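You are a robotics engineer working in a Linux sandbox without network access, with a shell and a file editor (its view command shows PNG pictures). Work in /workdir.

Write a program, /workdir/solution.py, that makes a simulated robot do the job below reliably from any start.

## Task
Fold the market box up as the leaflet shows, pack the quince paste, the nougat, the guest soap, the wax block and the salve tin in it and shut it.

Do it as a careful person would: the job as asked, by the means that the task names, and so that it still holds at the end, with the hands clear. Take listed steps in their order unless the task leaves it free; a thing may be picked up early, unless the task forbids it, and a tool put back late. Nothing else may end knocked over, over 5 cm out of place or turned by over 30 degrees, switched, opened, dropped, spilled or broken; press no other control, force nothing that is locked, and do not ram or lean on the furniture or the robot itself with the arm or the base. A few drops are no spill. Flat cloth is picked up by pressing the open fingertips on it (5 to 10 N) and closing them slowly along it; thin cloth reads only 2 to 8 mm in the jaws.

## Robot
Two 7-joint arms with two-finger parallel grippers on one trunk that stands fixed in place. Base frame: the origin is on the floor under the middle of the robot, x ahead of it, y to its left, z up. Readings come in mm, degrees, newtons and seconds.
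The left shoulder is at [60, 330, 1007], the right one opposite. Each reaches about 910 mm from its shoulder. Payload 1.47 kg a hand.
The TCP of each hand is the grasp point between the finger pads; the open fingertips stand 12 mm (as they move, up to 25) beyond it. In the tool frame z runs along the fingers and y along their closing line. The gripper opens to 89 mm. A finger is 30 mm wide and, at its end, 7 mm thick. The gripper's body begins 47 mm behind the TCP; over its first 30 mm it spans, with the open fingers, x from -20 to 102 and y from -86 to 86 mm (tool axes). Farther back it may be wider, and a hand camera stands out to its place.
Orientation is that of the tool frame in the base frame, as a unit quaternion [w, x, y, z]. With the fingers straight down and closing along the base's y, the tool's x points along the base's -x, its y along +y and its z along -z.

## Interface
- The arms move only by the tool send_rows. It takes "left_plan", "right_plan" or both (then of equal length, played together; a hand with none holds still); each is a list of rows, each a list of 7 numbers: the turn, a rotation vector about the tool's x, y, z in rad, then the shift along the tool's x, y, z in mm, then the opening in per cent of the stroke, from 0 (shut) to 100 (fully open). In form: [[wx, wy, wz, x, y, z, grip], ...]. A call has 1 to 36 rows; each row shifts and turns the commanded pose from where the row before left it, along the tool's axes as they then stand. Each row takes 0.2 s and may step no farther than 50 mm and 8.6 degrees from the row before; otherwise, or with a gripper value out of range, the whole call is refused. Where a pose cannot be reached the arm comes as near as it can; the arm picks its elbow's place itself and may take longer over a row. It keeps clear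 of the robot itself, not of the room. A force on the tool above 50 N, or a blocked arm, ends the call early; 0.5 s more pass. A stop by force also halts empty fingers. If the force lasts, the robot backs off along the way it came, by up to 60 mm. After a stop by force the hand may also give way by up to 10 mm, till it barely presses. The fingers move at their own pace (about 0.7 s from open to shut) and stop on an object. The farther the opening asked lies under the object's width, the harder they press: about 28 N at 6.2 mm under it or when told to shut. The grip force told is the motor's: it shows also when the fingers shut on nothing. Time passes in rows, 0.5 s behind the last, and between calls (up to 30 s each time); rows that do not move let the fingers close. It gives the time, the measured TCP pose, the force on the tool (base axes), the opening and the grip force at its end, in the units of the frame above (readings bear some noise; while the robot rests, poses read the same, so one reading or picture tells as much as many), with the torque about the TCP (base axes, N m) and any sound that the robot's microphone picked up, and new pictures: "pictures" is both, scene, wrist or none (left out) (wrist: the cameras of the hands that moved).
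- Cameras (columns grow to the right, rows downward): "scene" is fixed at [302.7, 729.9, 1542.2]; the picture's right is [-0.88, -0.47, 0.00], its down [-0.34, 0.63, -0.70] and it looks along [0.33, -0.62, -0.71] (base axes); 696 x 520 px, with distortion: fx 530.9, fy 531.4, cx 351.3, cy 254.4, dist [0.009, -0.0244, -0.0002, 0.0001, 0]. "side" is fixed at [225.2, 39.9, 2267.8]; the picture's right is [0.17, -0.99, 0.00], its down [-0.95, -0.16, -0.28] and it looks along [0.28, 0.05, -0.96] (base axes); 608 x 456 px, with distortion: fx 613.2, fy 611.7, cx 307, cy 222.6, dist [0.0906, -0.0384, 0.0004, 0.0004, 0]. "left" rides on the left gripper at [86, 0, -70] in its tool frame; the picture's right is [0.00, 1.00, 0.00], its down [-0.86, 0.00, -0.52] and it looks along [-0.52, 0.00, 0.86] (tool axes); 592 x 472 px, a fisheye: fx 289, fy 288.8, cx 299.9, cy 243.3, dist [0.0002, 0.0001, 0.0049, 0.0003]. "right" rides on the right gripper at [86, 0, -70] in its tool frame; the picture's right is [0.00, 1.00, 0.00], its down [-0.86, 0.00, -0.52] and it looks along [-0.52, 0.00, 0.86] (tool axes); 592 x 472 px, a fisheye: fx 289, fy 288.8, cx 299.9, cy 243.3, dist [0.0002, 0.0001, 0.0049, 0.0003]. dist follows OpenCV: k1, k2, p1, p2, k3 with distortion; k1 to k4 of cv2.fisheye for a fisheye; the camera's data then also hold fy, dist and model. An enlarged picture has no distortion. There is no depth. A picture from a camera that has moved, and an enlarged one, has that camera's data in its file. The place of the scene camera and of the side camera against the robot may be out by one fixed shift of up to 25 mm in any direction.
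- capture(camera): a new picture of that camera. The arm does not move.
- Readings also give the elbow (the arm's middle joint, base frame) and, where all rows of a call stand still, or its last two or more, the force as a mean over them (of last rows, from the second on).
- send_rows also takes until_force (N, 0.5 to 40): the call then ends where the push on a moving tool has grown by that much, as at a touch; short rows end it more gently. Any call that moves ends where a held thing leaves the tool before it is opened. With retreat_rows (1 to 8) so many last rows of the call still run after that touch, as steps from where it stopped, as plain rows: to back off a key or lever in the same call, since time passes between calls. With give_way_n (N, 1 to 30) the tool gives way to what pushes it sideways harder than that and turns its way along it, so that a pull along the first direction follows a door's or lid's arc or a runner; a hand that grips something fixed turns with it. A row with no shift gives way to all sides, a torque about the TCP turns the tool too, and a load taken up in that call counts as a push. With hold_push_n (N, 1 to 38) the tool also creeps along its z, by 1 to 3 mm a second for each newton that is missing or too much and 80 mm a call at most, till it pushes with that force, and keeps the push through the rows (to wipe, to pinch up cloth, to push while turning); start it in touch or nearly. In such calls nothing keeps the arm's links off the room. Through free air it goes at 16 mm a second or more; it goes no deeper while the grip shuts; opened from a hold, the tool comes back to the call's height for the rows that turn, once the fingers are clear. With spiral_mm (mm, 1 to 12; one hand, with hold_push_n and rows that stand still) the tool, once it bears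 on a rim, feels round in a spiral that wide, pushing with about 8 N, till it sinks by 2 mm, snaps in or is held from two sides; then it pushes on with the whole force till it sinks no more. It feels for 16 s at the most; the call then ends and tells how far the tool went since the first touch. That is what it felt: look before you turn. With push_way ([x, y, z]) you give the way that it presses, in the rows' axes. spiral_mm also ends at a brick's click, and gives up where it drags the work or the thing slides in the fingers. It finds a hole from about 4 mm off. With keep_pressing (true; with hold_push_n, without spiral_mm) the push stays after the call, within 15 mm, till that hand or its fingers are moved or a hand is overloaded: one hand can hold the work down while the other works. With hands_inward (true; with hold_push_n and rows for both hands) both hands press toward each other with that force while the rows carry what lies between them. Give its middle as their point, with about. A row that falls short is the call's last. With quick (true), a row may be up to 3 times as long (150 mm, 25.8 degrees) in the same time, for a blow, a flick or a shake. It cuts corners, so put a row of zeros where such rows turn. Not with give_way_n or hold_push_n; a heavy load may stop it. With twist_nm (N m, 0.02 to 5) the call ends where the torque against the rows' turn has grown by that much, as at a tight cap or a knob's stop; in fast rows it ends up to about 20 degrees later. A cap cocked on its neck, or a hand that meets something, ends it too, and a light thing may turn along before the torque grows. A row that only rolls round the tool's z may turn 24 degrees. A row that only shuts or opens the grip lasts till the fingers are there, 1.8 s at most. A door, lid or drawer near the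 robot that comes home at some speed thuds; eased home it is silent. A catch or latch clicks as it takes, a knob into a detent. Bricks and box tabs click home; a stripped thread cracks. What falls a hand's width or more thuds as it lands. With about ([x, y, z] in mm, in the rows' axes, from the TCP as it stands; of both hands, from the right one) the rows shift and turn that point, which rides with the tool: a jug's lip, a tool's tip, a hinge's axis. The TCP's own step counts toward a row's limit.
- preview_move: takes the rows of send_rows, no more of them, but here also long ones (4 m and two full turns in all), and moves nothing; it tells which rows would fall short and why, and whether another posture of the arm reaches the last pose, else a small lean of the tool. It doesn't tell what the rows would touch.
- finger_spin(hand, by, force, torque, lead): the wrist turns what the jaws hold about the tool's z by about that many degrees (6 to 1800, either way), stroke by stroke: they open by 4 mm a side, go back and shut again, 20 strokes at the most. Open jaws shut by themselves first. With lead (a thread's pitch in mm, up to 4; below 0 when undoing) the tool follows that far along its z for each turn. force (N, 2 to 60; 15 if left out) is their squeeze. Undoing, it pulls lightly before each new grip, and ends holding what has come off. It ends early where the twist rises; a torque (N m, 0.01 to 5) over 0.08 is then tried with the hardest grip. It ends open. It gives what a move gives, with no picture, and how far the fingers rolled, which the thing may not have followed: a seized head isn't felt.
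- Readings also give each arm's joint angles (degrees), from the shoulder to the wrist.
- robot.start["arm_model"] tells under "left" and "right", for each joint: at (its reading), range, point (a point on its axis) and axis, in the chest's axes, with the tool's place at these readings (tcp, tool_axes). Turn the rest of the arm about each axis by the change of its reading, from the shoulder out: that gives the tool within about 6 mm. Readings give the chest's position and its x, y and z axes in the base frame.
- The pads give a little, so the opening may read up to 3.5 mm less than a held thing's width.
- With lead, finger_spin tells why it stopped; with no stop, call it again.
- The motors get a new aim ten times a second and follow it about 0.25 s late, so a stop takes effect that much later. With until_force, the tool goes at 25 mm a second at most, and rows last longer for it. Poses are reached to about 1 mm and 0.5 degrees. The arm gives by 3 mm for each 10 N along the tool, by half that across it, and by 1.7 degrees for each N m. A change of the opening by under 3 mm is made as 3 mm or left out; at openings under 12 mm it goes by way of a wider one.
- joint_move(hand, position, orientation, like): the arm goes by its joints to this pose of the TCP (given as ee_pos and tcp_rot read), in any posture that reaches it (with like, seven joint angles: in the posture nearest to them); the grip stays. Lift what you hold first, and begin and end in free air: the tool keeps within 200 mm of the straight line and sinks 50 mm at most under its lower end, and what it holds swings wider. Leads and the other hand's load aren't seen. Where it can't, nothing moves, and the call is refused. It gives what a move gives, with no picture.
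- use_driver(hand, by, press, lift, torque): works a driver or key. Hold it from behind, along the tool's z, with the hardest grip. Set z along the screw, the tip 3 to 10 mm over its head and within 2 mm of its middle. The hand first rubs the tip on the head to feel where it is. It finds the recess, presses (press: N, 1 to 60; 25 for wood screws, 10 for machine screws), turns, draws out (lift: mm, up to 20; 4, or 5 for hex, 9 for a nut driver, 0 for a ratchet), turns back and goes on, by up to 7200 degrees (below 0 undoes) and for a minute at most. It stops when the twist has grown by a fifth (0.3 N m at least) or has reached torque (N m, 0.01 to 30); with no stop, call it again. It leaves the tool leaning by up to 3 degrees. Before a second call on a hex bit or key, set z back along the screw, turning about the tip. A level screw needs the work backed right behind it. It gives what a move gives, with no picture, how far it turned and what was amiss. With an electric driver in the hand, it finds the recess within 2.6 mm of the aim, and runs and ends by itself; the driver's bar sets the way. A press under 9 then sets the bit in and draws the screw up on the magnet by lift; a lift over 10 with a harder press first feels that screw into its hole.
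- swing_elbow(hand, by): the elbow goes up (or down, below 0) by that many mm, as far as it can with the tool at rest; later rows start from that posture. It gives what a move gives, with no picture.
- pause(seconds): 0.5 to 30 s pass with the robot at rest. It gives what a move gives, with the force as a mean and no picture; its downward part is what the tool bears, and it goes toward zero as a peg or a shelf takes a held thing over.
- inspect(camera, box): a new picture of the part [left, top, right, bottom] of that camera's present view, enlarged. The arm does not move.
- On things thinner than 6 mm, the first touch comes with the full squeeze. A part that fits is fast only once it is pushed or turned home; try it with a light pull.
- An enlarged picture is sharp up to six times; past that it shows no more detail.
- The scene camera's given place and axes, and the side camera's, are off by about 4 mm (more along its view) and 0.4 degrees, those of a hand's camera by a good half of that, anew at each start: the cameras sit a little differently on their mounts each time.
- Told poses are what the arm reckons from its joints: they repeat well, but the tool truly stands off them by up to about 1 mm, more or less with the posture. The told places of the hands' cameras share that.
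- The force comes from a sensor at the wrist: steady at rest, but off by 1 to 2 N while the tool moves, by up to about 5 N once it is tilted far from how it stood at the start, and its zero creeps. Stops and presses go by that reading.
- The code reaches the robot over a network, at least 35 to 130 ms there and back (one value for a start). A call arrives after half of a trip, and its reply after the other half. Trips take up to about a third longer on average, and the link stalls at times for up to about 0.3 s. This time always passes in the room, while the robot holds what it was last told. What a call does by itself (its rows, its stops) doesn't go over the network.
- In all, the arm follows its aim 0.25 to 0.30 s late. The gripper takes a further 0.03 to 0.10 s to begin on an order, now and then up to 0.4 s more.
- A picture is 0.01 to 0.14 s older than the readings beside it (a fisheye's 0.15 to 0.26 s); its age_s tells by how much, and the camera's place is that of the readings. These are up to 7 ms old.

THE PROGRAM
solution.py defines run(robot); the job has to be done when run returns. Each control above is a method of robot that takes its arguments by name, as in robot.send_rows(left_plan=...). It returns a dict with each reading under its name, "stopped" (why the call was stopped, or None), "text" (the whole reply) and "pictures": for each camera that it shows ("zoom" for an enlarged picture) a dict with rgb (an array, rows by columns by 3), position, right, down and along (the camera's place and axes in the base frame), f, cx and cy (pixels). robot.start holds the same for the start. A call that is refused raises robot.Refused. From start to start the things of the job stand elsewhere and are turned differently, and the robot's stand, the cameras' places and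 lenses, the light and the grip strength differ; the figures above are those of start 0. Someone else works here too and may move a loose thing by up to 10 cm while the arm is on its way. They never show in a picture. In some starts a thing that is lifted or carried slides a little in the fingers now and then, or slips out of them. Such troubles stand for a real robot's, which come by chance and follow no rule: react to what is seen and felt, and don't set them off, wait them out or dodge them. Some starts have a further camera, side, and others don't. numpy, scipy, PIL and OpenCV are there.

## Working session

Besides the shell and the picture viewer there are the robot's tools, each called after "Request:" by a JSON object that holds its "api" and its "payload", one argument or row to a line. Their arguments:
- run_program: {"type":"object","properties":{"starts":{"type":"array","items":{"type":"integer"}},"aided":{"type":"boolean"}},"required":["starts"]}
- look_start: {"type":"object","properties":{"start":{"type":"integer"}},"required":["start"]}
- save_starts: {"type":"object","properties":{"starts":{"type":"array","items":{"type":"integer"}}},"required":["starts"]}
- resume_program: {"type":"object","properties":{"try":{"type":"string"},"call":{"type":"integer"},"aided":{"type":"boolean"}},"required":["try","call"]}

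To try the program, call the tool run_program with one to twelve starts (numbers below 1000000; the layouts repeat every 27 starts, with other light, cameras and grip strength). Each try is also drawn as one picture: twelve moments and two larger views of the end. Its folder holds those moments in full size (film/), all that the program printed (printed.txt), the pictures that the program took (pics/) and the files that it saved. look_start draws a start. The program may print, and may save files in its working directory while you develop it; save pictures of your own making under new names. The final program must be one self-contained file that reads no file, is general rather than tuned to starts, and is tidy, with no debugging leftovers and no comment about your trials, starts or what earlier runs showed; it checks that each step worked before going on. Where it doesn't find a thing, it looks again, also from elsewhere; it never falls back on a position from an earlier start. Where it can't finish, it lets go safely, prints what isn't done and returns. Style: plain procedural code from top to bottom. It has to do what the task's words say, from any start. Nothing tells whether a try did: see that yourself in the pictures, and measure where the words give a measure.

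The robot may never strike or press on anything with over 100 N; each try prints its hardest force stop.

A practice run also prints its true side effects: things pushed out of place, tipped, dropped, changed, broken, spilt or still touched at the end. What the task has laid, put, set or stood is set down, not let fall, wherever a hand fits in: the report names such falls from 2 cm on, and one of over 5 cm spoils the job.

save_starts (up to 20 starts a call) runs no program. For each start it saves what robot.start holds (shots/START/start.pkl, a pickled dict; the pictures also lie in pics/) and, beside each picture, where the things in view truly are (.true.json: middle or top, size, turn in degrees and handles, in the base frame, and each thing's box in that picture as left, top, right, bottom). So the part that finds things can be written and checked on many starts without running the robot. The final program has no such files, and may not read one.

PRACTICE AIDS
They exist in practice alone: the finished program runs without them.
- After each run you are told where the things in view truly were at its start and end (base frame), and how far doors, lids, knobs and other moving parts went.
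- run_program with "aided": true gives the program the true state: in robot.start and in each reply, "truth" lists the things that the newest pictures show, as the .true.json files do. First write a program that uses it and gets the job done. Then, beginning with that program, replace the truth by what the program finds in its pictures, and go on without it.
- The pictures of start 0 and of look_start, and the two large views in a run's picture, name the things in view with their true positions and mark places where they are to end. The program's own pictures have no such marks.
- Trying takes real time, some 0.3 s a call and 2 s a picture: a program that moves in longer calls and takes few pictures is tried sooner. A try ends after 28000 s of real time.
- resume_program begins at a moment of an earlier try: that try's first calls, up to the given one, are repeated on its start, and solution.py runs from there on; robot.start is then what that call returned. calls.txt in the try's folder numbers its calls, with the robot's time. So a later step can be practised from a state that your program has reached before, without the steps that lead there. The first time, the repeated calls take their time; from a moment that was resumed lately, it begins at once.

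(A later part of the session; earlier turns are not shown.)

```bash
cd /workdir && cat src/e_fold.py
```

```text
# ---------------------------------------------------------------- folding the tray

def hand_on(side):
    return HANDS[side > 0]


def overhang():
    """The box frame's y of the table's edge."""
    return edge_x(S['box'][1]) - S['box'][0]


def locate(hands, **angles):
    """Fit the box, with the given hinges near the given angles, to new views."""
    angles = {name.replace('_', ' '): a for name, a in angles.items()}
    S['angles'].update(angles)
    return fit_box(look(*hands), PANELS, list(angles))


def hold_base(side):
    hand = hand_on(side)
    R = lean(90 - 90 * side, 15) @ down(90 - 90 * side)
    fly(**{hand: [raised(hand, 90), tip((25 * side, 25, 80), R)], other(hand): [
        raised(other(hand), 100), tip((-175 * side, -52, 120), down(90))]})
    go(**{hand: tip((25 * side, 25, tip_drop(R) + 4.8), R)})
    press_down(hand, 20, rest=2)


def side_up(side):
    """Get under a side wall where it overhangs, and bend it well over so that it stays up."""
    hand, out = hand_on(side), 90 - 90 * side
    entry = min(-52, overhang() - 22)

    def R(a):
        return lean(out, np.interp(a, [60, 150], [35, 5])) @ down(np.interp(a, [40, 110], [180 - out, 90]))

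    def under(x, z, y=entry):
        return tip(vec(side * x, y, z) - R(0)[:, 0] * 14, R(0))

    def arc(a):
        along, normal = vec(side * cosd(a), 0, sind(a)), vec(side * sind(a), 0, -cosd(a))
        return touch(vec(side * 86.3, np.interp(a, [50, 110], [-52, 5]), 1) + 36 * along + normal, normal, R(a))

    fly(**{hand: [raised(hand, 100), under(175, 80)]})
    go(**{hand: [under(150, -27), under(121, -27), under(121, -10), under(121, 10)]
          + [arc(a) for a in (*range(40, 144, 12), 144)]}, step=30, rest=1)
    go(**{hand: [arc(a) for a in (124, 104, 110)] + [tip((side * 115, 0, 80), R(150))]}, onward=True)
    locate([hand], **{hand + ' side': 72})


def brace(side):
    """One finger holds a side wall upright while both press the base to the table."""
    hand = hand_on(side)
    way = [finger((side * (x + 3.3), 25, z + 1.8), (side, 0, 0), down(90), 45)
           for x, z in ((112, 72), (112, 30), (98, 22), (87, 4))]
    go(**{hand: way}, step=25)
    press_down(hand, 30)
    hand = other(hand)
    go(**{hand: [here(hand, (-3 * side, 0, 8)), raised(hand, 72), tip((-side * 120, 25, 80), down(90), 45)]})


def ear_in(side, end):
    """Sweep an ear round with one finger and pinch it against its side wall."""
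    hand, R = hand_on(side), down(90)

    def sweep(x, y, z=16):
        return finger((side * x, end * y, z), (-side, 0, 0), R, 62)

    def pinch(gap, z=16):
        return tip((side * (87.5 - gap / 2), end * 36, z), R, gap)

    go(**{hand: [sweep(135, 102, 70), sweep(135, 102, 25), sweep(95, 106, 20), sweep(66, 100), sweep(53, 80),
                 sweep(50, 55)] + [pinch(gap) for gap in (36, 26, 18, 12)]}, rest=1)
    go(**{hand: [pinch(24), pinch(24, 70)]})
    locate([hand], **{hand + (' back ear' if end > 0 else ' front ear'): 90})


def fold_sides():
    hold_base(-1)
    side_up(1)
    brace(1)
    side_up(-1)


def fold_ears():
    ear_in(-1, -1)
    ear_in(-1, 1)
    brace(-1)
    ear_in(1, -1)
    ear_in(1, 1)


def pad_against(p, along, R, side, depth):
    """Where the fingertip is when the side of the shut fingers bears on a card's edge at p, depth from their end."""
    normal = unit(np.cross(R[:, 2], along))
    normal *= np.sign(normal @ side)
    d = abs(R.T @ normal)
    return p + depth * R[:, 2] - normal * (1 + max(15.5 * d[0] + 6.5 * d[1], 8 * d[0] + 13.5 * d[1]))


def scoop(a, aside=0):
    """The right fingers under the side edge of the front wall, which stands at the angle a."""
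    R = lean(-90, np.interp(a, [40, 88], [0, 12])) @ lean(0, 45) @ down(0)
    along = vec(0, -cosd(a), sind(a))
    p = vec(83 + aside, -70.7, .9) + np.interp(a, [10, 75], [50, 92]) * along
    return tip(pad_against(p, along, R, vec(0, sind(a), cosd(a)), 22), R)


def roll(b):
    """One finger pushes the inner wall over by the angle b while the other comes to back the front wall."""
    skew = np.interp(b, [0, 40, 60, 75, 95, 145], [20, 2, 12, 24, 35, 90])
    across_jaws, normal = vec(cosd(skew), -sind(skew), 0), vec(0, cosd(b), -sind(b))
    spare = np.interp(b, [0, 38, 60, 110, 140], [30, 20, -2.5, -2, 0])
    r, rim = np.interp(b, [100, 150], [36, 46]), min(b, 90)
    p = vec(np.interp(b, [40, 70, 95, 145], [42, 34, 34, 52]),
            -70.7 + 5.7 * sind(rim) + r * sind(b), 51.3 + 5.7 * cosd(rim) + r * cosd(b))
    tilt = 20
    for _ in range(3):
        R = lean(-skew, tilt) @ down(90 - skew)
        d = R.T @ normal
        pusher = p - normal * (.9 + 11.5 * abs(d[0]) + 3.3 * abs(d[1]) + 4 * (np.hypot(d[0], d[2]) - d[2]))
        to_corner = vec(86.3, -71.3, 0) - pusher
        span = to_corner @ across_jaws + spare
        if b > 60:
            span -= max(0, to_corner @ (sind(skew), cosd(skew), 0) - 15.5) * cosd(skew) / sind(skew)
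        tilt = np.clip(np.degrees(np.arctan2(pusher[2] - 34, span)), 0, 35)
    return finger(pusher, -across_jaws, R, np.clip(span / cosd(tilt) - 3.3, 8, 88))


def fold_front():
    """Raise the front wall, roll the inner wall over the ears and press its tabs into their slots."""
    fly(right=[raised('right', 75), tip((150, -125, 70), rz(-S['box'][2]) @ scoop(0)[1])])
    go(right=[scoop(-8, 45)] + [scoop(a) for a in (-8, 0, 15, 30)])
    go(right=[scoop(a) for a in (40, 50, 60, 70, 80, 87)] + [roll(-6)], step=30, onward=True)
    go(right=[roll(b) for b in np.arange(7.5, 151, 7.5)], step=30, onward=True)
    R = down(0)
    go(right=[tip((48, -71.8 + gap / 2, z), R, gap) for gap, z in ((25, 9), (22, 9), (19, 10), (16, 11.5), (13, 13))],
       onward=True)
    go(right=tip((48, -67.8, 14), R), rest=2, onward=True)
    thickness = gap_of('right')
    go(right=tip((48, -67.8, 14), R, 30), rest=1, onward=True)
    go(right=tip((48, -67.8, 90), R, 30), onward=True)
    if thickness > 14:
        raise Stuck('the inner wall has not gone down')
    locate(['right'], front=90, rim=85, inner=95, left_side=90, right_side=90)
    R = lean(-45, 12) @ down(0)
    go(right=[tip((40, -68, 80), R), tip((30, -68, 62), R)], rest=1)
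    go(right=tip((30, -68, 44), R), step=4, until_force=15)
    go(right=tip((50, -75, 90), R))
    locate(['right'])


# ---------------------------------------------------------------- folding the lid

def pinch_wall(hand, p, R, thickness):
    """Grip a wall from above."""
    go(**{hand: tip(p, R, 32)})
    go(**{hand: tip(p, R)}, rest=2)
    if abs(gap_of(hand) - thickness) > 1.5:
        raise Stuck('a wall of the box is not in the grip')


def lid_edge(a, aside=0):
    """The right fingers under the edge of the lid's wing, with the back wall at the angle a."""
    R, along = lean(0, 42) @ down(180), vec(0, cosd(a), sind(a))
    p = pad_against(vec(125 + aside, 70.7, .9) + 125 * along, along, R, vec(0, -sind(a), cosd(a)), 18)
    return tip(p + R[:, 2] * max(0, 2.5 + tip_drop(R) - p[2]) / R[2, 2], R)


def fold_back():
    """Tip the tray to get under the lid, and raise the lid with the back wall."""
    R, p = down(-90), vec(-86.3, 0, 24)
    go(left=[here('left', (-3, 0, 8)), raised('left', 65)])
    fly(left=tip(p + (0, 0, 41), R, 32), right=[raised('right', 120), tip((170, 190, 70), lean(0, 42) @ down(180))])
    locate(HANDS)
    pinch_wall('left', p, R, 2.3)
    pivot = vec(0, max(-70.7, overhang()), 0)
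    tipped = rot((1, 0, 0), np.degrees(44 / (195 - pivot[1])))
    go(left=tip(pivot + tipped @ (p - pivot), tipped @ R), turn=4)
    go(right=[lid_edge(14, 28), lid_edge(14)], step=30)
    go(left=tip(p - (0, 0, 1), R), turn=4)
    go(right=[lid_edge(a) for a in range(20, 98, 11)], step=30)
    go(right=[lid_edge(a) for a in (80, 65, 50, 35, 25)], step=35)
    go(right=here('right', (45, 0, 30)))
    locate(['right'], back=30)


def fold_flap():
    """Take the flap between the right fingers from the side, and twist it over."""
    def fork(a, bend, gap, x=54):
        along = vec(0, cosd(a + bend), sind(a + bend))
        return tip(vec(x, 70.7 + 183 * cosd(a), .9 + 183 * sind(a)) + 22 * along, frame((-1, 0, 0), along), gap)

    rest = S['angles']['back']
    go(right=fork(rest, 0, 50, 150))
    locate(['right'], back=rest)
    go(right=[fork(rest, 0, 50), fork(34, 0, 20), fork(38, 0, 5)], rest=2)
    go(right=[fork(38, bend, 5) for bend in range(8, 100, 8)], short_ok=True)
    go(right=[fork(34, 70, 20), fork(rest, 50, 40), fork(rest, 50, 40, 150)])
    locate(['right'], back=rest, flap=44)


def on_lid(a, side):
    """A fingertip, leaning to the given side, on the lid at the angle a."""
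    out = 90 - 90 * side
    R = lean(-90, np.clip((S['box'][0] - 440) / 5, 0, 15)) @ lean(out, 18) @ down(out)
    along, normal = vec(0, cosd(a), sind(a)), vec(0, -sind(a), cosd(a))
    return touch(vec(15 * side, 70.7, .9) + 135 * along + normal, normal, R)


def tray_down():
    """The tray tips up while the lid is held flat: press it back onto the table."""
    R = lean(0, 18) @ down(0)
    way = [raised('right', 110), tip((15, 30, 110), R)]
    for a in (40, 30, 20, 10, 2):
        along, normal = vec(0, -cosd(a), sind(a)), vec(0, sind(a), cosd(a))
        way.append(touch(vec(15, 70.7, .9) + 65 * along + normal, normal, R))
    go(right=way)


def wing_rotation(side, a):
    out = 90 - 90 * side
    return lean(out, np.interp(a, [60, 150], [40, 8])) @ down(np.interp(a, [50, 120], [180 - out, 90]))


def wing_in(side):
    """With a fingertip under a wing, the other hand presses the lid flat; the wing is then laid over onto it."""
    hand = hand_on(side)

    def arc(a):
        along, normal = vec(side * cosd(a), 0, sind(a)), vec(side * sind(a), 0, -cosd(a))
        return touch(vec(side * 82, 195, 1) + 33 * along + normal, normal, wing_rotation(side, a))

    go(**{other(hand): [on_lid(a, -side) for a in np.linspace(40, 0, 7)]}, step=20)
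    press_down(other(hand), 22)
    go(**{hand: [arc(a) for a in range(50, 171, 12)]}, step=30)
    go(**{hand: here(hand, (0, 0, -20))}, step=4, until_force=15)
    go(**{hand: [arc(a) for a in (160, 140, 120, 100)] + [tip((side * 110, 195, 80), wing_rotation(side, 150))]})
    locate([hand], **{hand + ' wing': 92})


def fold_wings():
    def under(side, x, z=12):
        return tip((side * x, 195, z), wing_rotation(side, 0))

    go(left=here('left', gap=40), right=under(1, 160, 45), rest=1)
    fly(left=[raised('left', 110), on_lid(50, -1)])
    go(right=[under(1, 152), under(1, 108)])
    wing_in(1)
    go(left=[here('left', (0, 0, 40)), under(-1, 165, 75)])
    tray_down()
    locate(HANDS, back=29)
    go(left=[under(-1, 152), under(-1, 108)])
    go(right=[here('right', (0, 0, 75)), on_lid(50, 1)])
    wing_in(-1)
    go(left=[raised('left', 120), tip((-200, 100, 120), down(90))])
    tray_down()
    go(right=here('right', (0, 0, 80)))
    locate(HANDS, back=29)


# ---------------------------------------------------------------- moving and shutting the box

def carry_box(poses):
    """Slide the box through poses by its front wall."""
    R, p = down(0), vec(0, -67.8, 24.5)
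    fly(right=[raised('right', 120), tip(p + (0, 0, 55), R, 32)], left=parked('left'))
    locate(['right'], back=S['angles']['back'])
    pinch_wall('right', p, R, 8.1)
    corners = np.array([S['box'], *poses])
    way = []
    for q in np.vstack(track(corners, 6)[:, 1:]):
        set_box(*q)
        way.append(tip(p, R))
    go(right=way, step=30, turn=6)
    go(right=tip(p, R, 30), rest=1)
    go(right=tip(p + (0, 0, 65), R, 30))
    locate(['right'], back=S['angles']['back'])


def set_for_packing():
    y = S['box'][1]
    carry_box([(edge_x(y) + 85, y, -90)])


def behind(y, z, tilt, gap=0):
    """The left hand's upper fingertip at (y, z) behind the lid."""
    return finger((0, y, z), (0, -1, 1), lean(90, tilt) @ down(0), gap)


def on_top(a, s, off=3):
    """The point s from the hinge on the outside of the lid, which is open by the angle a."""
    return vec(70.7, 51.3) + s * vec(-cosd(a), sind(a)) + off * vec(sind(a), cosd(a))


def straddle(a, s, spare=0):
    """One left finger on the lid and the other behind the back wall."""
    upper = on_top(a, s, 2.5)
    d = vec(74.5 + spare, 25) - upper
    return behind(*upper, np.degrees(np.arctan2(-d[1], d[0])), np.linalg.norm(d) - 6.6)


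def flank(y, z, tilt):
    """The narrow side of the right fingers facing the box's front at (y, z)."""
    R = lean(-90, tilt) @ down(-90)
    return tip(vec(0, y, z) + R[:, 0] * 15.5, R, 40)


def shut_box():
    y = S['box'][1]
    carry_box([(edge_x(y) + 75, y, -70), (edge_x(0) + 90, 0, -35), (edge_x(-20) + 115, -20, 0)])
    fly(right=flank(-95, 90, 35), left=behind(290, 150, 60))
    go(right=[flank(-85, 40, 35), flank(-72, 40, 35)], left=[behind(270, 75, 60), behind(210, 62, 60)])
    go(left=[behind(73.7 + 160 * cosd(a), 160 * sind(a), np.interp(a, [30, 88], [60, 52])) for a in range(30, 89, 8)]
       + [behind(76, 120, 52), behind(72, 80, 52), behind(*on_top(75, 28), 50), behind(*on_top(65, 28), 48),
          behind(*on_top(55, 30), 46, 10)])
    go(left=[behind(*on_top(47, 37), 46, 30), straddle(40, 45, 8), straddle(34, 50, 6), straddle(28, 55, 5)])
    go(left=straddle(22, 60, 5))
    go(right=[flank(-80, 38, 35), flank(-100, 38, 35), flank(-110, 75, 8)])
    locate(['right'], back=90, lid=66, flap=44)
    go(left=straddle(22, 60), right=[flank(-88, 75, 8), flank(-82, 68, 8), flank(-70, 61, 6), flank(-58, 58, 4)], step=10)
    go(left=[straddle(a, 60) for a in (17, 12, 9)],
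       right=[flank(-58, 57, 4), flank(-58, 56, 4), flank(-60, 56, 4)], step=5)
    go(right=[flank(-75, 58, 10), flank(-110, 80, 20)])
    go(left=[straddle(a, 60) for a in (4, 0, -2)], step=5)
    go(left=[here('left', (0, 15, 25)), here('left', (0, 60, 80))])
    locate(HANDS, back=90, lid=90, flap=88)


# ---------------------------------------------------------------- the job

STEPS = [('finding the things', survey),
         ("bringing the blank to the table's edge", bring_blank),
         ('folding up the side walls', fold_sides),
         ('folding in the ears', fold_ears),
         ('folding and locking the front wall', fold_front),
         ('folding up the back wall', fold_back),
         ("folding the lid's flap", fold_flap),
         ("folding the lid's wings", fold_wings),
         ('setting the box back on the table', set_for_packing),
         ('packing the goods', pack_goods),
         ('shutting the box', shut_box)]


def withdraw():
    """Let go of everything and lift the hands clear."""
    for hand in HANDS:
        try:
            go(**{hand: here(hand, gap=min(gap_of(hand) + 14, OPEN))}, rest=2)
            fly(**{hand: parked(hand)}, speed=1)
        except (Stuck, S['robot'].Refused) as trouble:
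            print('The %s hand could not be lifted clear: %s' % (hand, trouble))


def run(robot):
    S.clear()
    S.update({'robot': robot, 'reply': dict(robot.start), 'aim': {}, 'angles': {}, 'table': 740., 'table doubt': 15,
              'gap': {hand: robot.start[hand + '_finger_gap'] for hand in HANDS},
              'mount': {hand: np.zeros(6) for hand in HANDS}, 'box': np.zeros(3)})
    for i, (_, step) in enumerate(STEPS):
        try:
            step()
        except (Stuck, robot.Refused) as trouble:
            print('Stopped: %s. Not done: %s.' % (trouble, ', '.join(what for what, _ in STEPS[i:])))
            break
    else:
        print('The box is folded, packed and shut.')
    withdraw()
```

```bash
cd /workdir && cat src/d_goods.py
```

```text
# ---------------------------------------------------------------- surveying

def survey_views():
    """Views of the whole table, from two places for each hand."""
    views = []
    for left, right, height in ((450, -400, 390), (190, -130, 360)):
        z = S['table'] + height
        fly(left=[raised('left', 150), (vec(600, left, z), down(90), OPEN)],
            right=[raised('right', 150), (vec(600, right, z), down(-90), OPEN)], speed=2.5)
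        views += look(*HANDS)
    return views


def close_views():
    """Views of the table from lower down, stop by stop along it."""
    for x, y in ((520, 330), (700, 300), (600, 480), (600, 170)):
        fly(left=[raised('left', 150), tip_at((x, y, S['table'] + 280), down(0), OPEN)],
            right=[raised('right', 150), tip_at((x, 40 - y, S['table'] + 280), down(0), OPEN)])
        yield look(*HANDS)


def find_anywhere(views, names):
    S['goods'].update(find_goods(views, names, grid(330, 1000, -600, 700, 2, HEIGHT)))


def search_goods(names):
    """Look all over the table for goods whose places are not known."""
    for views in close_views():
        find_anywhere(views, [name for name in names if name not in S['goods']])
        if all(name in S['goods'] for name in names):
            return
    raise Stuck('not found: ' + ', '.join(name for name in names if name not in S['goods']))


def survey():
    views = survey_views()
    more = close_views()
    while True:
        blank = find_blank(views)
        contrast, S['edge'] = find_edge(views)
        if blank > .7 and contrast > .12:
            break
        views = views + next(more, [])
        if len(views) == S.get('views'):
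            raise Stuck("the blank or the table's edge is not to be seen")
        S['views'] = len(views)
    S['table doubt'] = 2
    S['goods'] = {}
    find_anywhere(views, GOODS)
    if len(S['goods']) < len(GOODS):
        search_goods(GOODS)
    map_table(views)


# ---------------------------------------------------------------- handling the goods

GRIP_HEIGHT = 7


def radius(name):
    return np.linalg.norm(GOODS[name]['outline'], axis=1).max()


def off_good(name, points):
    """How far points lie beside a good on the table."""
    return outside_silhouette(name, points[..., :2].reshape(-1, 2), S['goods'][name],
                              vec(*S['goods'][name][:2] + .01, 1e6)).reshape(points.shape[:-1])


def off_tray(points):
    """How far points lie beside the folded box and its open lid."""
    local = L(points)
    return np.max([abs(local[..., 0]) - 88, -72 - local[..., 1], local[..., 1] - 270], 0)


def in_tray(place):
    x, y, _ = L((*place[:2], 0))
    return 'back' in S['angles'] and abs(x) < 80 and abs(y) < 62


def arm_strain(hand, tips, R):
    """How far a fingertip place is out of the arm's reach, or asks for too straight a wrist."""
    d = tips - 270 * R[..., 2] - SHOULDER[hand]
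    length = np.linalg.norm(d, axis=-1, keepdims=True)
    dip = np.arccos(np.clip((length ** 2 + 427 ** 2 - 297 ** 2) / (2 * 427 * length), -1, 1))
    forearm = unit(d) * np.cos(dip) - unit((0, 0, 1) - unit(d) * unit(d)[..., 2:]) * np.sin(dip)
    bend = np.degrees(np.arccos(np.clip((forearm * R[..., 2]).sum(-1), -1, 1)))
    return np.maximum(length[..., 0] - 708, 0) + 4 * np.maximum(31 - bend, 0) + np.maximum(280 - length[..., 0], 0)


def grip_rotation(a, tilt):
    return lean(a + 180, tilt) @ down(a)


def grip_point(place, tilt):
    floor = 1.8 * in_tray(place)
    return vec(*place[:2], S['table'] + floor + max(GRIP_HEIGHT, 3.5 + tip_drop(grip_rotation(0, tilt))))


def hand_crowding(name, tips, R, opening):
    """How much the fingers would meet other goods or the tray's walls, and the hand anything tall."""
    corners = [(x, s * (opening / 2 + y), 0) for x in (-16, 0, 16) for y in (0, 10) for s in (-1, 1)]
    fingers = tips[..., None, :] + corners @ R.T
    body = tips[..., None, :] + [(x, y, -100) for x, y in ((110, 0), (-57, 0), (0, 86), (0, -86))] @ R.T
    clear = np.min([np.full(tips.shape[:-1], 99.)]
                   + [off_good(n, fingers).min(-1) for n in S['goods'] if n != name], 0)
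    tall = room(body).min(-1)
    if in_tray(S['goods'][name]) and tips.ndim == 1:
        clear = min(clear, ((84, 63) - abs(L(fingers)[:, :2])).min() + 3)
    elif 'back' in S['angles']:
        tall = np.minimum(tall, off_tray(body).min(-1) + 20)
    return 8 * np.maximum(4 - clear, 0) + .5 * np.maximum(15 - tall, 0)


def best_grip(name, packing):
    """The best way to grip a good where it lies: (cost, hand, bearing, tilt, width, opening)."""
    good, place = GOODS[name], S['goods'][name]
    hand = HANDS[int(place[1] < 0)]
    choices = []
    for closing, width in good['grips'][:1 if packing else None]:
        for a in place[2] + closing + 90 + np.arange(0, 360, good['repeat']):
            twist = abs(wrap(a - outward(hand, place)))
            for tilt in (0,) if packing else (0, 10, 18, 25, 31, 37, 43):
                p, R = grip_point(place, tilt), grip_rotation(a, tilt)
                for spare in (24, 12):
                    opening = min(width + spare, OPEN)
                    cost = (10 * arm_strain(hand, p, R) + hand_crowding(name, p, R, opening)
                            + .02 * twist + 2 * max(twist - 110, 0) + .15 * tilt + .2 * (24 + width - opening))
                    choices.append((cost, hand, a, tilt, width, opening))
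    return min(choices)


def can_pack(name):
    return best_grip(name, True)[0] < 30


def look_at(name, hand, height=0):
    """Find a good near where it is thought to be, lying that high over the table."""
    x, y, _ = S['goods'][name]
    points = grid(x - 140, x + 140, y - 140, y + 140, 1.25, HEIGHT + height)
    return find_goods(look(hand), [name], points).get(name)


def find_again(name):
    del S['goods'][name]
    search_goods([name])
    fly(*map(parked, HANDS))


def take(name, packing):
    """Grip a good on the table. Gives (hand, bearing, tilt, width), or None where it has to be tried afresh."""
    _, hand, a, tilt, width, opening = best_grip(name, packing)
    place, R = S['goods'][name], grip_rotation(a, tilt)
    p = grip_point(place, tilt)
    back = .2 * unit((SHOULDER[hand] - p) * (1, 1, 0)) + (0, 0, 1)
    low = 70 if in_tray(place) else 45
    ways = {hand: [raised(hand, 150), tip_at(p + 143 * back, R, opening), tip_at(p + low * back, R, opening)]}
    if abs(L(pose(other(hand))[0])[0]) < 200 and 'back' in S['angles']:
        ways[other(hand)] = parked(other(hand))
    fly(**ways)
    seen = look_at(name, hand, 1.8 * in_tray(place))
    if seen is None:
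        find_again(name)
        return None
    S['goods'][name] = seen
    turned = wrap(seen[2] - place[2], GOODS[name]['repeat'])
    if np.linalg.norm(seen[:2] - place[:2]) > 15 or abs(turned) > 15:
        return None
    a += turned
    p, R = grip_point(seen, tilt), grip_rotation(a, tilt)
    go(**{hand: [tip_at(p + (0, 0, z), R, opening) for z in (low - 10, 19)]}, holding=True)
    go(**{hand: tip_at(p, R, opening)}, step=7, until_force=5)
    if pose(hand)[0][2] < tip_at(p, R, opening)[0][2] + 4:
        go(**{hand: tip_at(p, R, width)[:2] + (width + 5,)})
        go(**{hand: here(hand, gap=0)}, rest=1, holding=True)
        if abs(gap_of(hand) - width) < 3.5:
            return hand, a, tilt, width
    go(**{hand: here(hand, gap=opening)}, rest=2)
    go(**{hand: raised(hand, 75)})
    return None


def still_held(hand, width):
    return abs(gap_of(hand) - width) < 3.5


def lost(name, hand):
    """After a slip: open the hand, and look for the good under it."""
    p = pose(hand)[0]
    S['goods'][name] = vec(p[0], p[1], 0)
    go(**{hand: [raised(hand, 40)[:2] + (60,), raised(hand, 130)[:2] + (OPEN,)]})
    seen = look_at(name, hand)
    if seen is None:
        find_again(name)
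    else:
        S['goods'][name] = seen


def set_down(hand, aim, width):
    """Lower a held good till it bears, and give how far over the aim that was."""
    go(**{hand: (aim[0] - (0, 0, 3), aim[1], 0)}, step=5, until_force=3, holding=True)
    return pose(hand)[0][2] - aim[0][2]


def free_spot(name, hand, tilt, width, in_the_way):
    """Where to put a good so that it is near enough to pack and out of the way: (fingertip place, bearing)."""
    start = grip_point(S['goods'][name], tilt)
    spots = grid(380, 860, -560, 640, 12, start[2] - S['table']).reshape(-1, 3)
    spots = spots[(spots[:, 0] > edge_x(spots[:, 1]) + 55) & (room(spots) > 55)]
    distance = np.linalg.norm((spots - SHOULDER[hand])[:, :2], axis=1)
    cost = (.2 * np.linalg.norm(spots - start, axis=1) + 1.5 * np.maximum(distance - 650, 0)
            + 4 * np.maximum(in_the_way(spots) + radius(name) + 15, 0)
            + 2 * np.maximum(95 - room(spots), 0) + 50 * ((spots[:, 1] < 0) != (hand == 'right')))
    for n in S['goods'].keys() - {name}:
        cost += 5 * np.maximum(radius(name) + 32 - off_good(n, spots), 0)
    if not in_tray(start):
        for s in (.25, .5, .75):
            between = start + (spots - start) * s
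            cost += 5 * np.maximum(min(55, room(start)) - room(between), 0)
            if 'back' in S['angles']:
                cost += 5 * np.maximum(min(70, off_tray(start)) - off_tray(between), 0)
    choices = []
    for i in np.argsort(cost)[:600]:
        a = outward(hand, spots[i])
        choices.append((cost[i] + 10 * arm_strain(hand, spots[i], grip_rotation(a, tilt)), i, a))
    _, i, a = min(choices)
    return spots[i], a


def shift_good(name, in_the_way):
    """Move a good to a better place on the table, or part of the way there."""
    from_tray = in_tray(S['goods'][name])
    grip = take(name, False)
    if grip is None:
        return
    hand, a, tilt, width = grip
    place = S['goods'][name]
    spot, b = free_spot(name, hand, tilt, width, in_the_way)
    way = np.linspace(grip_point(place, tilt), spot, 12)
    crossing = any(off_good(n, way).min() < radius(n) + 30 for n in S['goods'] if n != name)
    lift = vec(0, 0, 62 if from_tray else 27 if crossing else 9)
    p, R, _ = tip_at(spot, grip_rotation(b, tilt), width)
    fly(**{hand: [here(hand, lift), (p + lift, R, 0), (p + (0, 0, 6), R, 0)]}, speed=1, holding=True)
    if not still_held(hand, width):
        return lost(name, hand)
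    set_down(hand, (p, R), width)
    S['goods'][name] = vec(*spot[:2], place[2] + b - a)
    go(**{hand: here(hand, gap=min(width + 14, OPEN))}, rest=1)
    go(**{hand: raised(hand, 60)})
    seen = look_at(name, hand)
    if seen is None:
        return find_again(name)
    S['goods'][name] = seen


def pack_good(name):
    """One try at taking a good from the table into its place in the box."""
    grip = take(name, True)
    if grip is None:
        return
    hand, a, _, width = grip
    place, slot = S['goods'][name], vec(*GOODS[name]['slot'], GRIP_HEIGHT + 1.8)
    toward = outward(hand, W(slot))
    b = toward + wrap(S['box'][2] - toward, 180)

    def at(p, turn=0):
        return tip_at(W(p), down(b + turn), width)[:2] + (0,)

    side = np.sign(L((*place[:2], 0))[0])
    gate = vec(side * 145, slot[1], GRIP_HEIGHT)
    way = np.linspace(grip_point(place, 0), W(gate), 12)
    crossing = any(off_good(n, way).min() < radius(n) + 30 for n in S['goods'] if n != name and not in_tray(S['goods'][n]))
    lift = vec(0, 0, 27 if crossing else 12)
    over = vec(0, 0, 58)
    fly(**{hand: [here(hand, lift), at(gate + lift), at(gate + over + (0, 0, 2)), at(slot + over)]},
        speed=1, holding=True)
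    if not still_held(hand, width):
        return lost(name, hand)
    S['goods'][name] = held = vec(*W(slot)[:2], place[2] + b - a)
    seen = look_at(name, hand, 60)
    turn = 0
    if seen is not None and np.linalg.norm(seen[:2] - held[:2]) < 25:
        slot[0] -= (L((*seen[:2], 0)) - slot)[0]
    go(**{hand: [at(slot + over), at(slot + (0, 0, 25))]}, holding=True)
    if still_held(hand, width):
        short = set_down(hand, at(slot), width)
    if not still_held(hand, width):
        return lost(name, hand)
    go(**{hand: here(hand, gap=width + 5)}, rest=1)
    go(**{hand: raised(hand, 110)})
    seen = look_at(name, hand, 1.8)
    if seen is not None:
        S['goods'][name] = seen


def pack_goods():
    def near_box(points):
        return 75 - off_tray(points)

    for name in GOODS:
        for _ in range(10):
            if in_tray(S['goods'][name]):
                break
            if can_pack(name):
                pack_good(name)
            else:
                shift_good(name, near_box)
        else:
            raise Stuck('the %s could not be packed' % name)


# ---------------------------------------------------------------- bringing the blank to the table's edge

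NOTCHES = {'back': (vec(126, 134, 0), vec(10, 4, 0), 0), 'front': (vec(93, -147.5, 0), vec(6, -6, 0), 90)}
PAIRS = [((first, s), (second, -s)) for first, second in (('back', 'front'), ('front', 'back')) for s in (-1, 1)]
FIELD = np.stack(np.meshgrid(*[np.arange(-480, 481, 4.)] * 2, indexing='ij'), -1)


def distances(mask):
    return 4 * (cv2.distanceTransform((~mask).astype(np.uint8), cv2.DIST_L2, 5)
                - cv2.distanceTransform(mask.astype(np.uint8), cv2.DIST_L2, 5))


FROM_BLANK = distances(on_blank(FIELD) | np.any(
    [np.linalg.norm(abs(FIELD[..., :1]) * (1, 0) + FIELD * (0, 1) - p[:2], axis=-1) < 24 for p, *_ in NOTCHES.values()], 0))
FROM_WORK = distances(np.any([(abs(FIELD[..., 0]) < x) & (FIELD[..., 1] < y)
                              for x, y in ((215, 10), (182, 225), (140, 300))], 0))


def placed(poses, points):
    """Points of the blank on the table, for many poses (x, y, yaw) at once."""
    c, s = cosd(poses[..., 2:]), sind(poses[..., 2:])
    x, y = np.asarray(points, float).T[:2]
    return np.stack([poses[..., :1] + c * x - s * y, poses[..., 1:2] + s * x + c * y], -1)


def field_at(field, poses, points):
    """A distance field of the blank at points of the table, for many poses at once."""
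    c, s = cosd(poses[..., 2:]), sind(poses[..., 2:])
    x, y = points[:, 0] - poses[..., :1], points[:, 1] - poses[..., 1:2]
    i, j = (np.clip(np.round((v + 480) / 4).astype(int), 0, 240) for v in (c * x + s * y, c * y - s * x))
    return field[i, j]


def track(corners, count=8):
    """Poses along the legs between corner poses; one more axis, for the legs."""
    s = np.linspace(0, 1, count + 1)[:, None]
    return corners[..., :-1, None, :] * (1 - s) + corners[..., 1:, None, :] * s


def excess(x):
    return np.maximum(x, 0)


def pair_trouble(poses, pair):
    """What speaks against guiding the blank through each leg with the fingers in a pair of notches."""
    tips = placed(poses, [NOTCHES[kind][0] * (s, 1, 1) for kind, s in pair])
    x, y = tips[..., 0], tips[..., 1]
    reach = np.linalg.norm(tips - [SHOULDER[hand][:2] for hand in HANDS], axis=-1)
    trouble = (excess(reach - 708) + excess(265 - x) + excess(65 - room(tips))).max((-1, -2))
    trouble += excess(118 - y[..., 0] + y[..., 1]).max(-1)
    at_edge = abs(x - edge_x(y) + 5) < 22
    return trouble + (excess(np.diff(x, axis=-2) - .5) * (at_edge[..., 1:, :] | at_edge[..., :-1, :])).sum((-1, -2))


def in_the_way(corners, points):
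    """How deep points lie in what the blank sweeps, or in the space that folding needs."""
    swept = field_at(FROM_BLANK, track(corners), points).min((-2, -3)) - 6
    return -np.minimum(swept, field_at(FROM_WORK, corners[..., -1, :], points))


def work_x(y):
    """The base lies so far onto the table that the front parts overhang, but the hands have room before the trunk."""
    return edge_x(y) + np.clip(425 - edge_x(y), 14, 60)


def rate_ways(corners):
    """The cost of ways for the blank, and the pair of notches for each of their legs."""
    poses = track(corners)
    middle = placed(poses, [(0, 55)])[..., 0, :]
    trouble = excess(edge_x(middle[..., 1]) + 45 - middle[..., 0]).max((1, 2))
    trouble += excess(min(12, room(W(np.pad(RIM, ((0, 0), (0, 1))))).min()) - room(placed(poses, RIM[::6]))).max((1, 2, 3))
    goal = corners[:, -1]
    wings = placed(goal, [(-85, 195), (85, 195)]) - [SHOULDER[hand][:2] for hand in HANDS]
    trouble += excess(np.linalg.norm(wings, axis=-1) - 706).max(1)
    pairs = np.stack([pair_trouble(poses, pair) for pair in PAIRS], -1)
    options = 20 * (pairs[:, 0, :, None] + pairs[:, 1:].sum(1)[:, None]) + 70 * (1 - np.eye(4))
    options = options.reshape(len(corners), -1)
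    first, rest = np.divmod(options.argmin(1), 4)
    depth = in_the_way(corners, np.array(list(S['goods'].values()))) + [radius(name) for name in S['goods']]
    goods = (80 * (depth > 0) + .3 * np.clip(depth + 15, 0, 60)).sum(1)
    length = np.linalg.norm(np.diff(corners, axis=1) * (1, 1, 3), axis=-1).sum(1)
    cost = 20 * trouble + options.min(1) + goods + .1 * length + .2 * abs(goal[:, 1] - 40)
    return cost, np.column_stack([first, rest, rest])


def plan_way():
    """A way for the blank to the table's edge, lid away from the robot: its corner poses and pairs of notches."""
    random = np.random.default_rng(1)
    start = S['box'].copy()
    square = -90 - np.degrees(np.arctan(S['edge'][1]))
    start[2] = square + wrap(start[2] - square)

    def ways(v):
        y = np.clip(v[:, 6], -10, 90)
        goal = np.column_stack([work_x(y), y, np.full(len(y), square)])
        straight = start + (goal - start)[:, None] * vec(0, 1, 2, 3)[:, None] / 3
        return straight + np.pad(v[:, :6].reshape(-1, 2, 3), ((0, 0), (1, 1), (0, 0)))

    spread = vec(60, 60, 25, 50, 50, 20, 40)
    tries = random.normal(size=(1500, 7)) * spread + (0, 0, 0, 0, 0, 0, 40)
    for scale in np.geomspace(.6, .06, 9):
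        best = tries[np.argsort(rate_ways(ways(tries))[0])[:25]]
        tries = np.vstack([best, np.repeat(best, 16, 0) + random.normal(size=(400, 7)) * spread * scale])
    cost, pairs = rate_ways(ways(tries))
    i = cost.argmin()
    return ways(tries)[i], pairs[i]


def blank_again():
    """Find the blank after it has turned out not to be where it was."""
    if find_blank(survey_views()) < .7:
        raise Stuck('the blank is not to be seen')


def guide_blank(corners, pair):
    """Set a shut fingertip in each of two opposite notches and slide the blank through the corner poses."""
    expected = S['box'].copy()
    seats = {}
    for hand, (kind, s) in zip(HANDS, pair):
        p, out, a = NOTCHES[kind]
        p, out = p * (s, 1, 1), out * (s, 1, 1)
        twists = [max(abs(wrap(q[2] + a + flip - outward(hand, placed(q, [p])[0]))) for q in corners) for flip in (0, 180)]
        seats[hand] = p, out, a + 180 * np.argmin(twists)

    def at(hand, q, z, loose=0):
        p, out, a = seats[hand]
        x, y = placed(q, [p + loose * out])[0]
        sag = np.clip((edge_x(y) - x - 22) / 3, 0, 7) * (z < 5)
        return tip_at((x, y, S['table'] + z - sag), down(q[2] + a))

    fly(**{h: [raised(h, 150), at(h, S['box'], 110, 1), at(h, S['box'], 26, 1)] for h in HANDS})
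    if fit_box(look(*HANDS), PANELS, reaches=(18, 9, 5, 3)) < .55 or np.abs(S['box'] - expected).max() > 12:
        return blank_again()
    corners = corners.copy()
    corners[0] += S['box'] - expected
    go(**{h: at(h, corners[0], 7, 1) for h in HANDS})
    touches = {}
    for hand in HANDS:
        if go(**{hand: at(hand, corners[0], -6, 1)}, step=3, until_force=4)['stopped']:
            touches[hand] = pose(hand)[0][2] - tip_ahead(0)
    if touches:
        S['table'], S['table doubt'] = np.mean(list(touches.values())) + .4, .7
    level = {hand: touches.get(hand, S['table']) - S['table'] - 1.5 for hand in HANDS}
    poses = np.vstack([corners[:1], *track(corners, 6)[:, 1:]])
    go(**{h: [at(h, q, level[h]) for q in poses] for h in HANDS}, step=8, turn=2, rest=1)
    go(**{h: [at(h, corners[-1], z, .3) for z in (level[h] + 2, 70)] for h in HANDS})
    set_box(*corners[-1, :2], wrap(corners[-1, 2]))
    if fit_box(look(*HANDS), PANELS, reaches=(18, 9, 5, 3)) < .55:
        blank_again()


def at_work_place():
    x, y, yaw = S['box']
    return abs(x - work_x(y)) < 7 and -20 < y < 100 and abs(wrap(yaw + 90 + np.degrees(np.arctan(S['edge'][1])))) < 3.5


def bring_blank():
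    for _ in range(16):
        if at_work_place():
            corners, pairs = np.array([S['box'], S['box']]), None
        else:
            corners, pairs = plan_way()
        blocking = [n for n, place in S['goods'].items() if in_the_way(corners, place[None])[0] + radius(n) > 0]
        if blocking:
            shift_good(blocking[0], lambda points: in_the_way(corners, points))
        elif pairs is None:
            break
        else:
            guide_blank(corners[:4 if pairs[0] == pairs[1] else 2], PAIRS[pairs[0]])
    else:
        raise Stuck("the blank could not be brought to the table's edge")
    views = []
    for x, a in ((-60, 180), (-150, 0)):
        fly(left=[raised('left', 110), tip((x - 15, 30, 120), down(150 if a else 0), OPEN)],
            right=[raised('right', 110), tip((15 - x, 30, 120), down(30 if a else 180), OPEN)])
        views += look(*HANDS)
    if fit_box(views, PANELS, reaches=(5, 3, 2, 2), calibrate=True) < .65:
        raise Stuck('the blank is not where it was brought')
```

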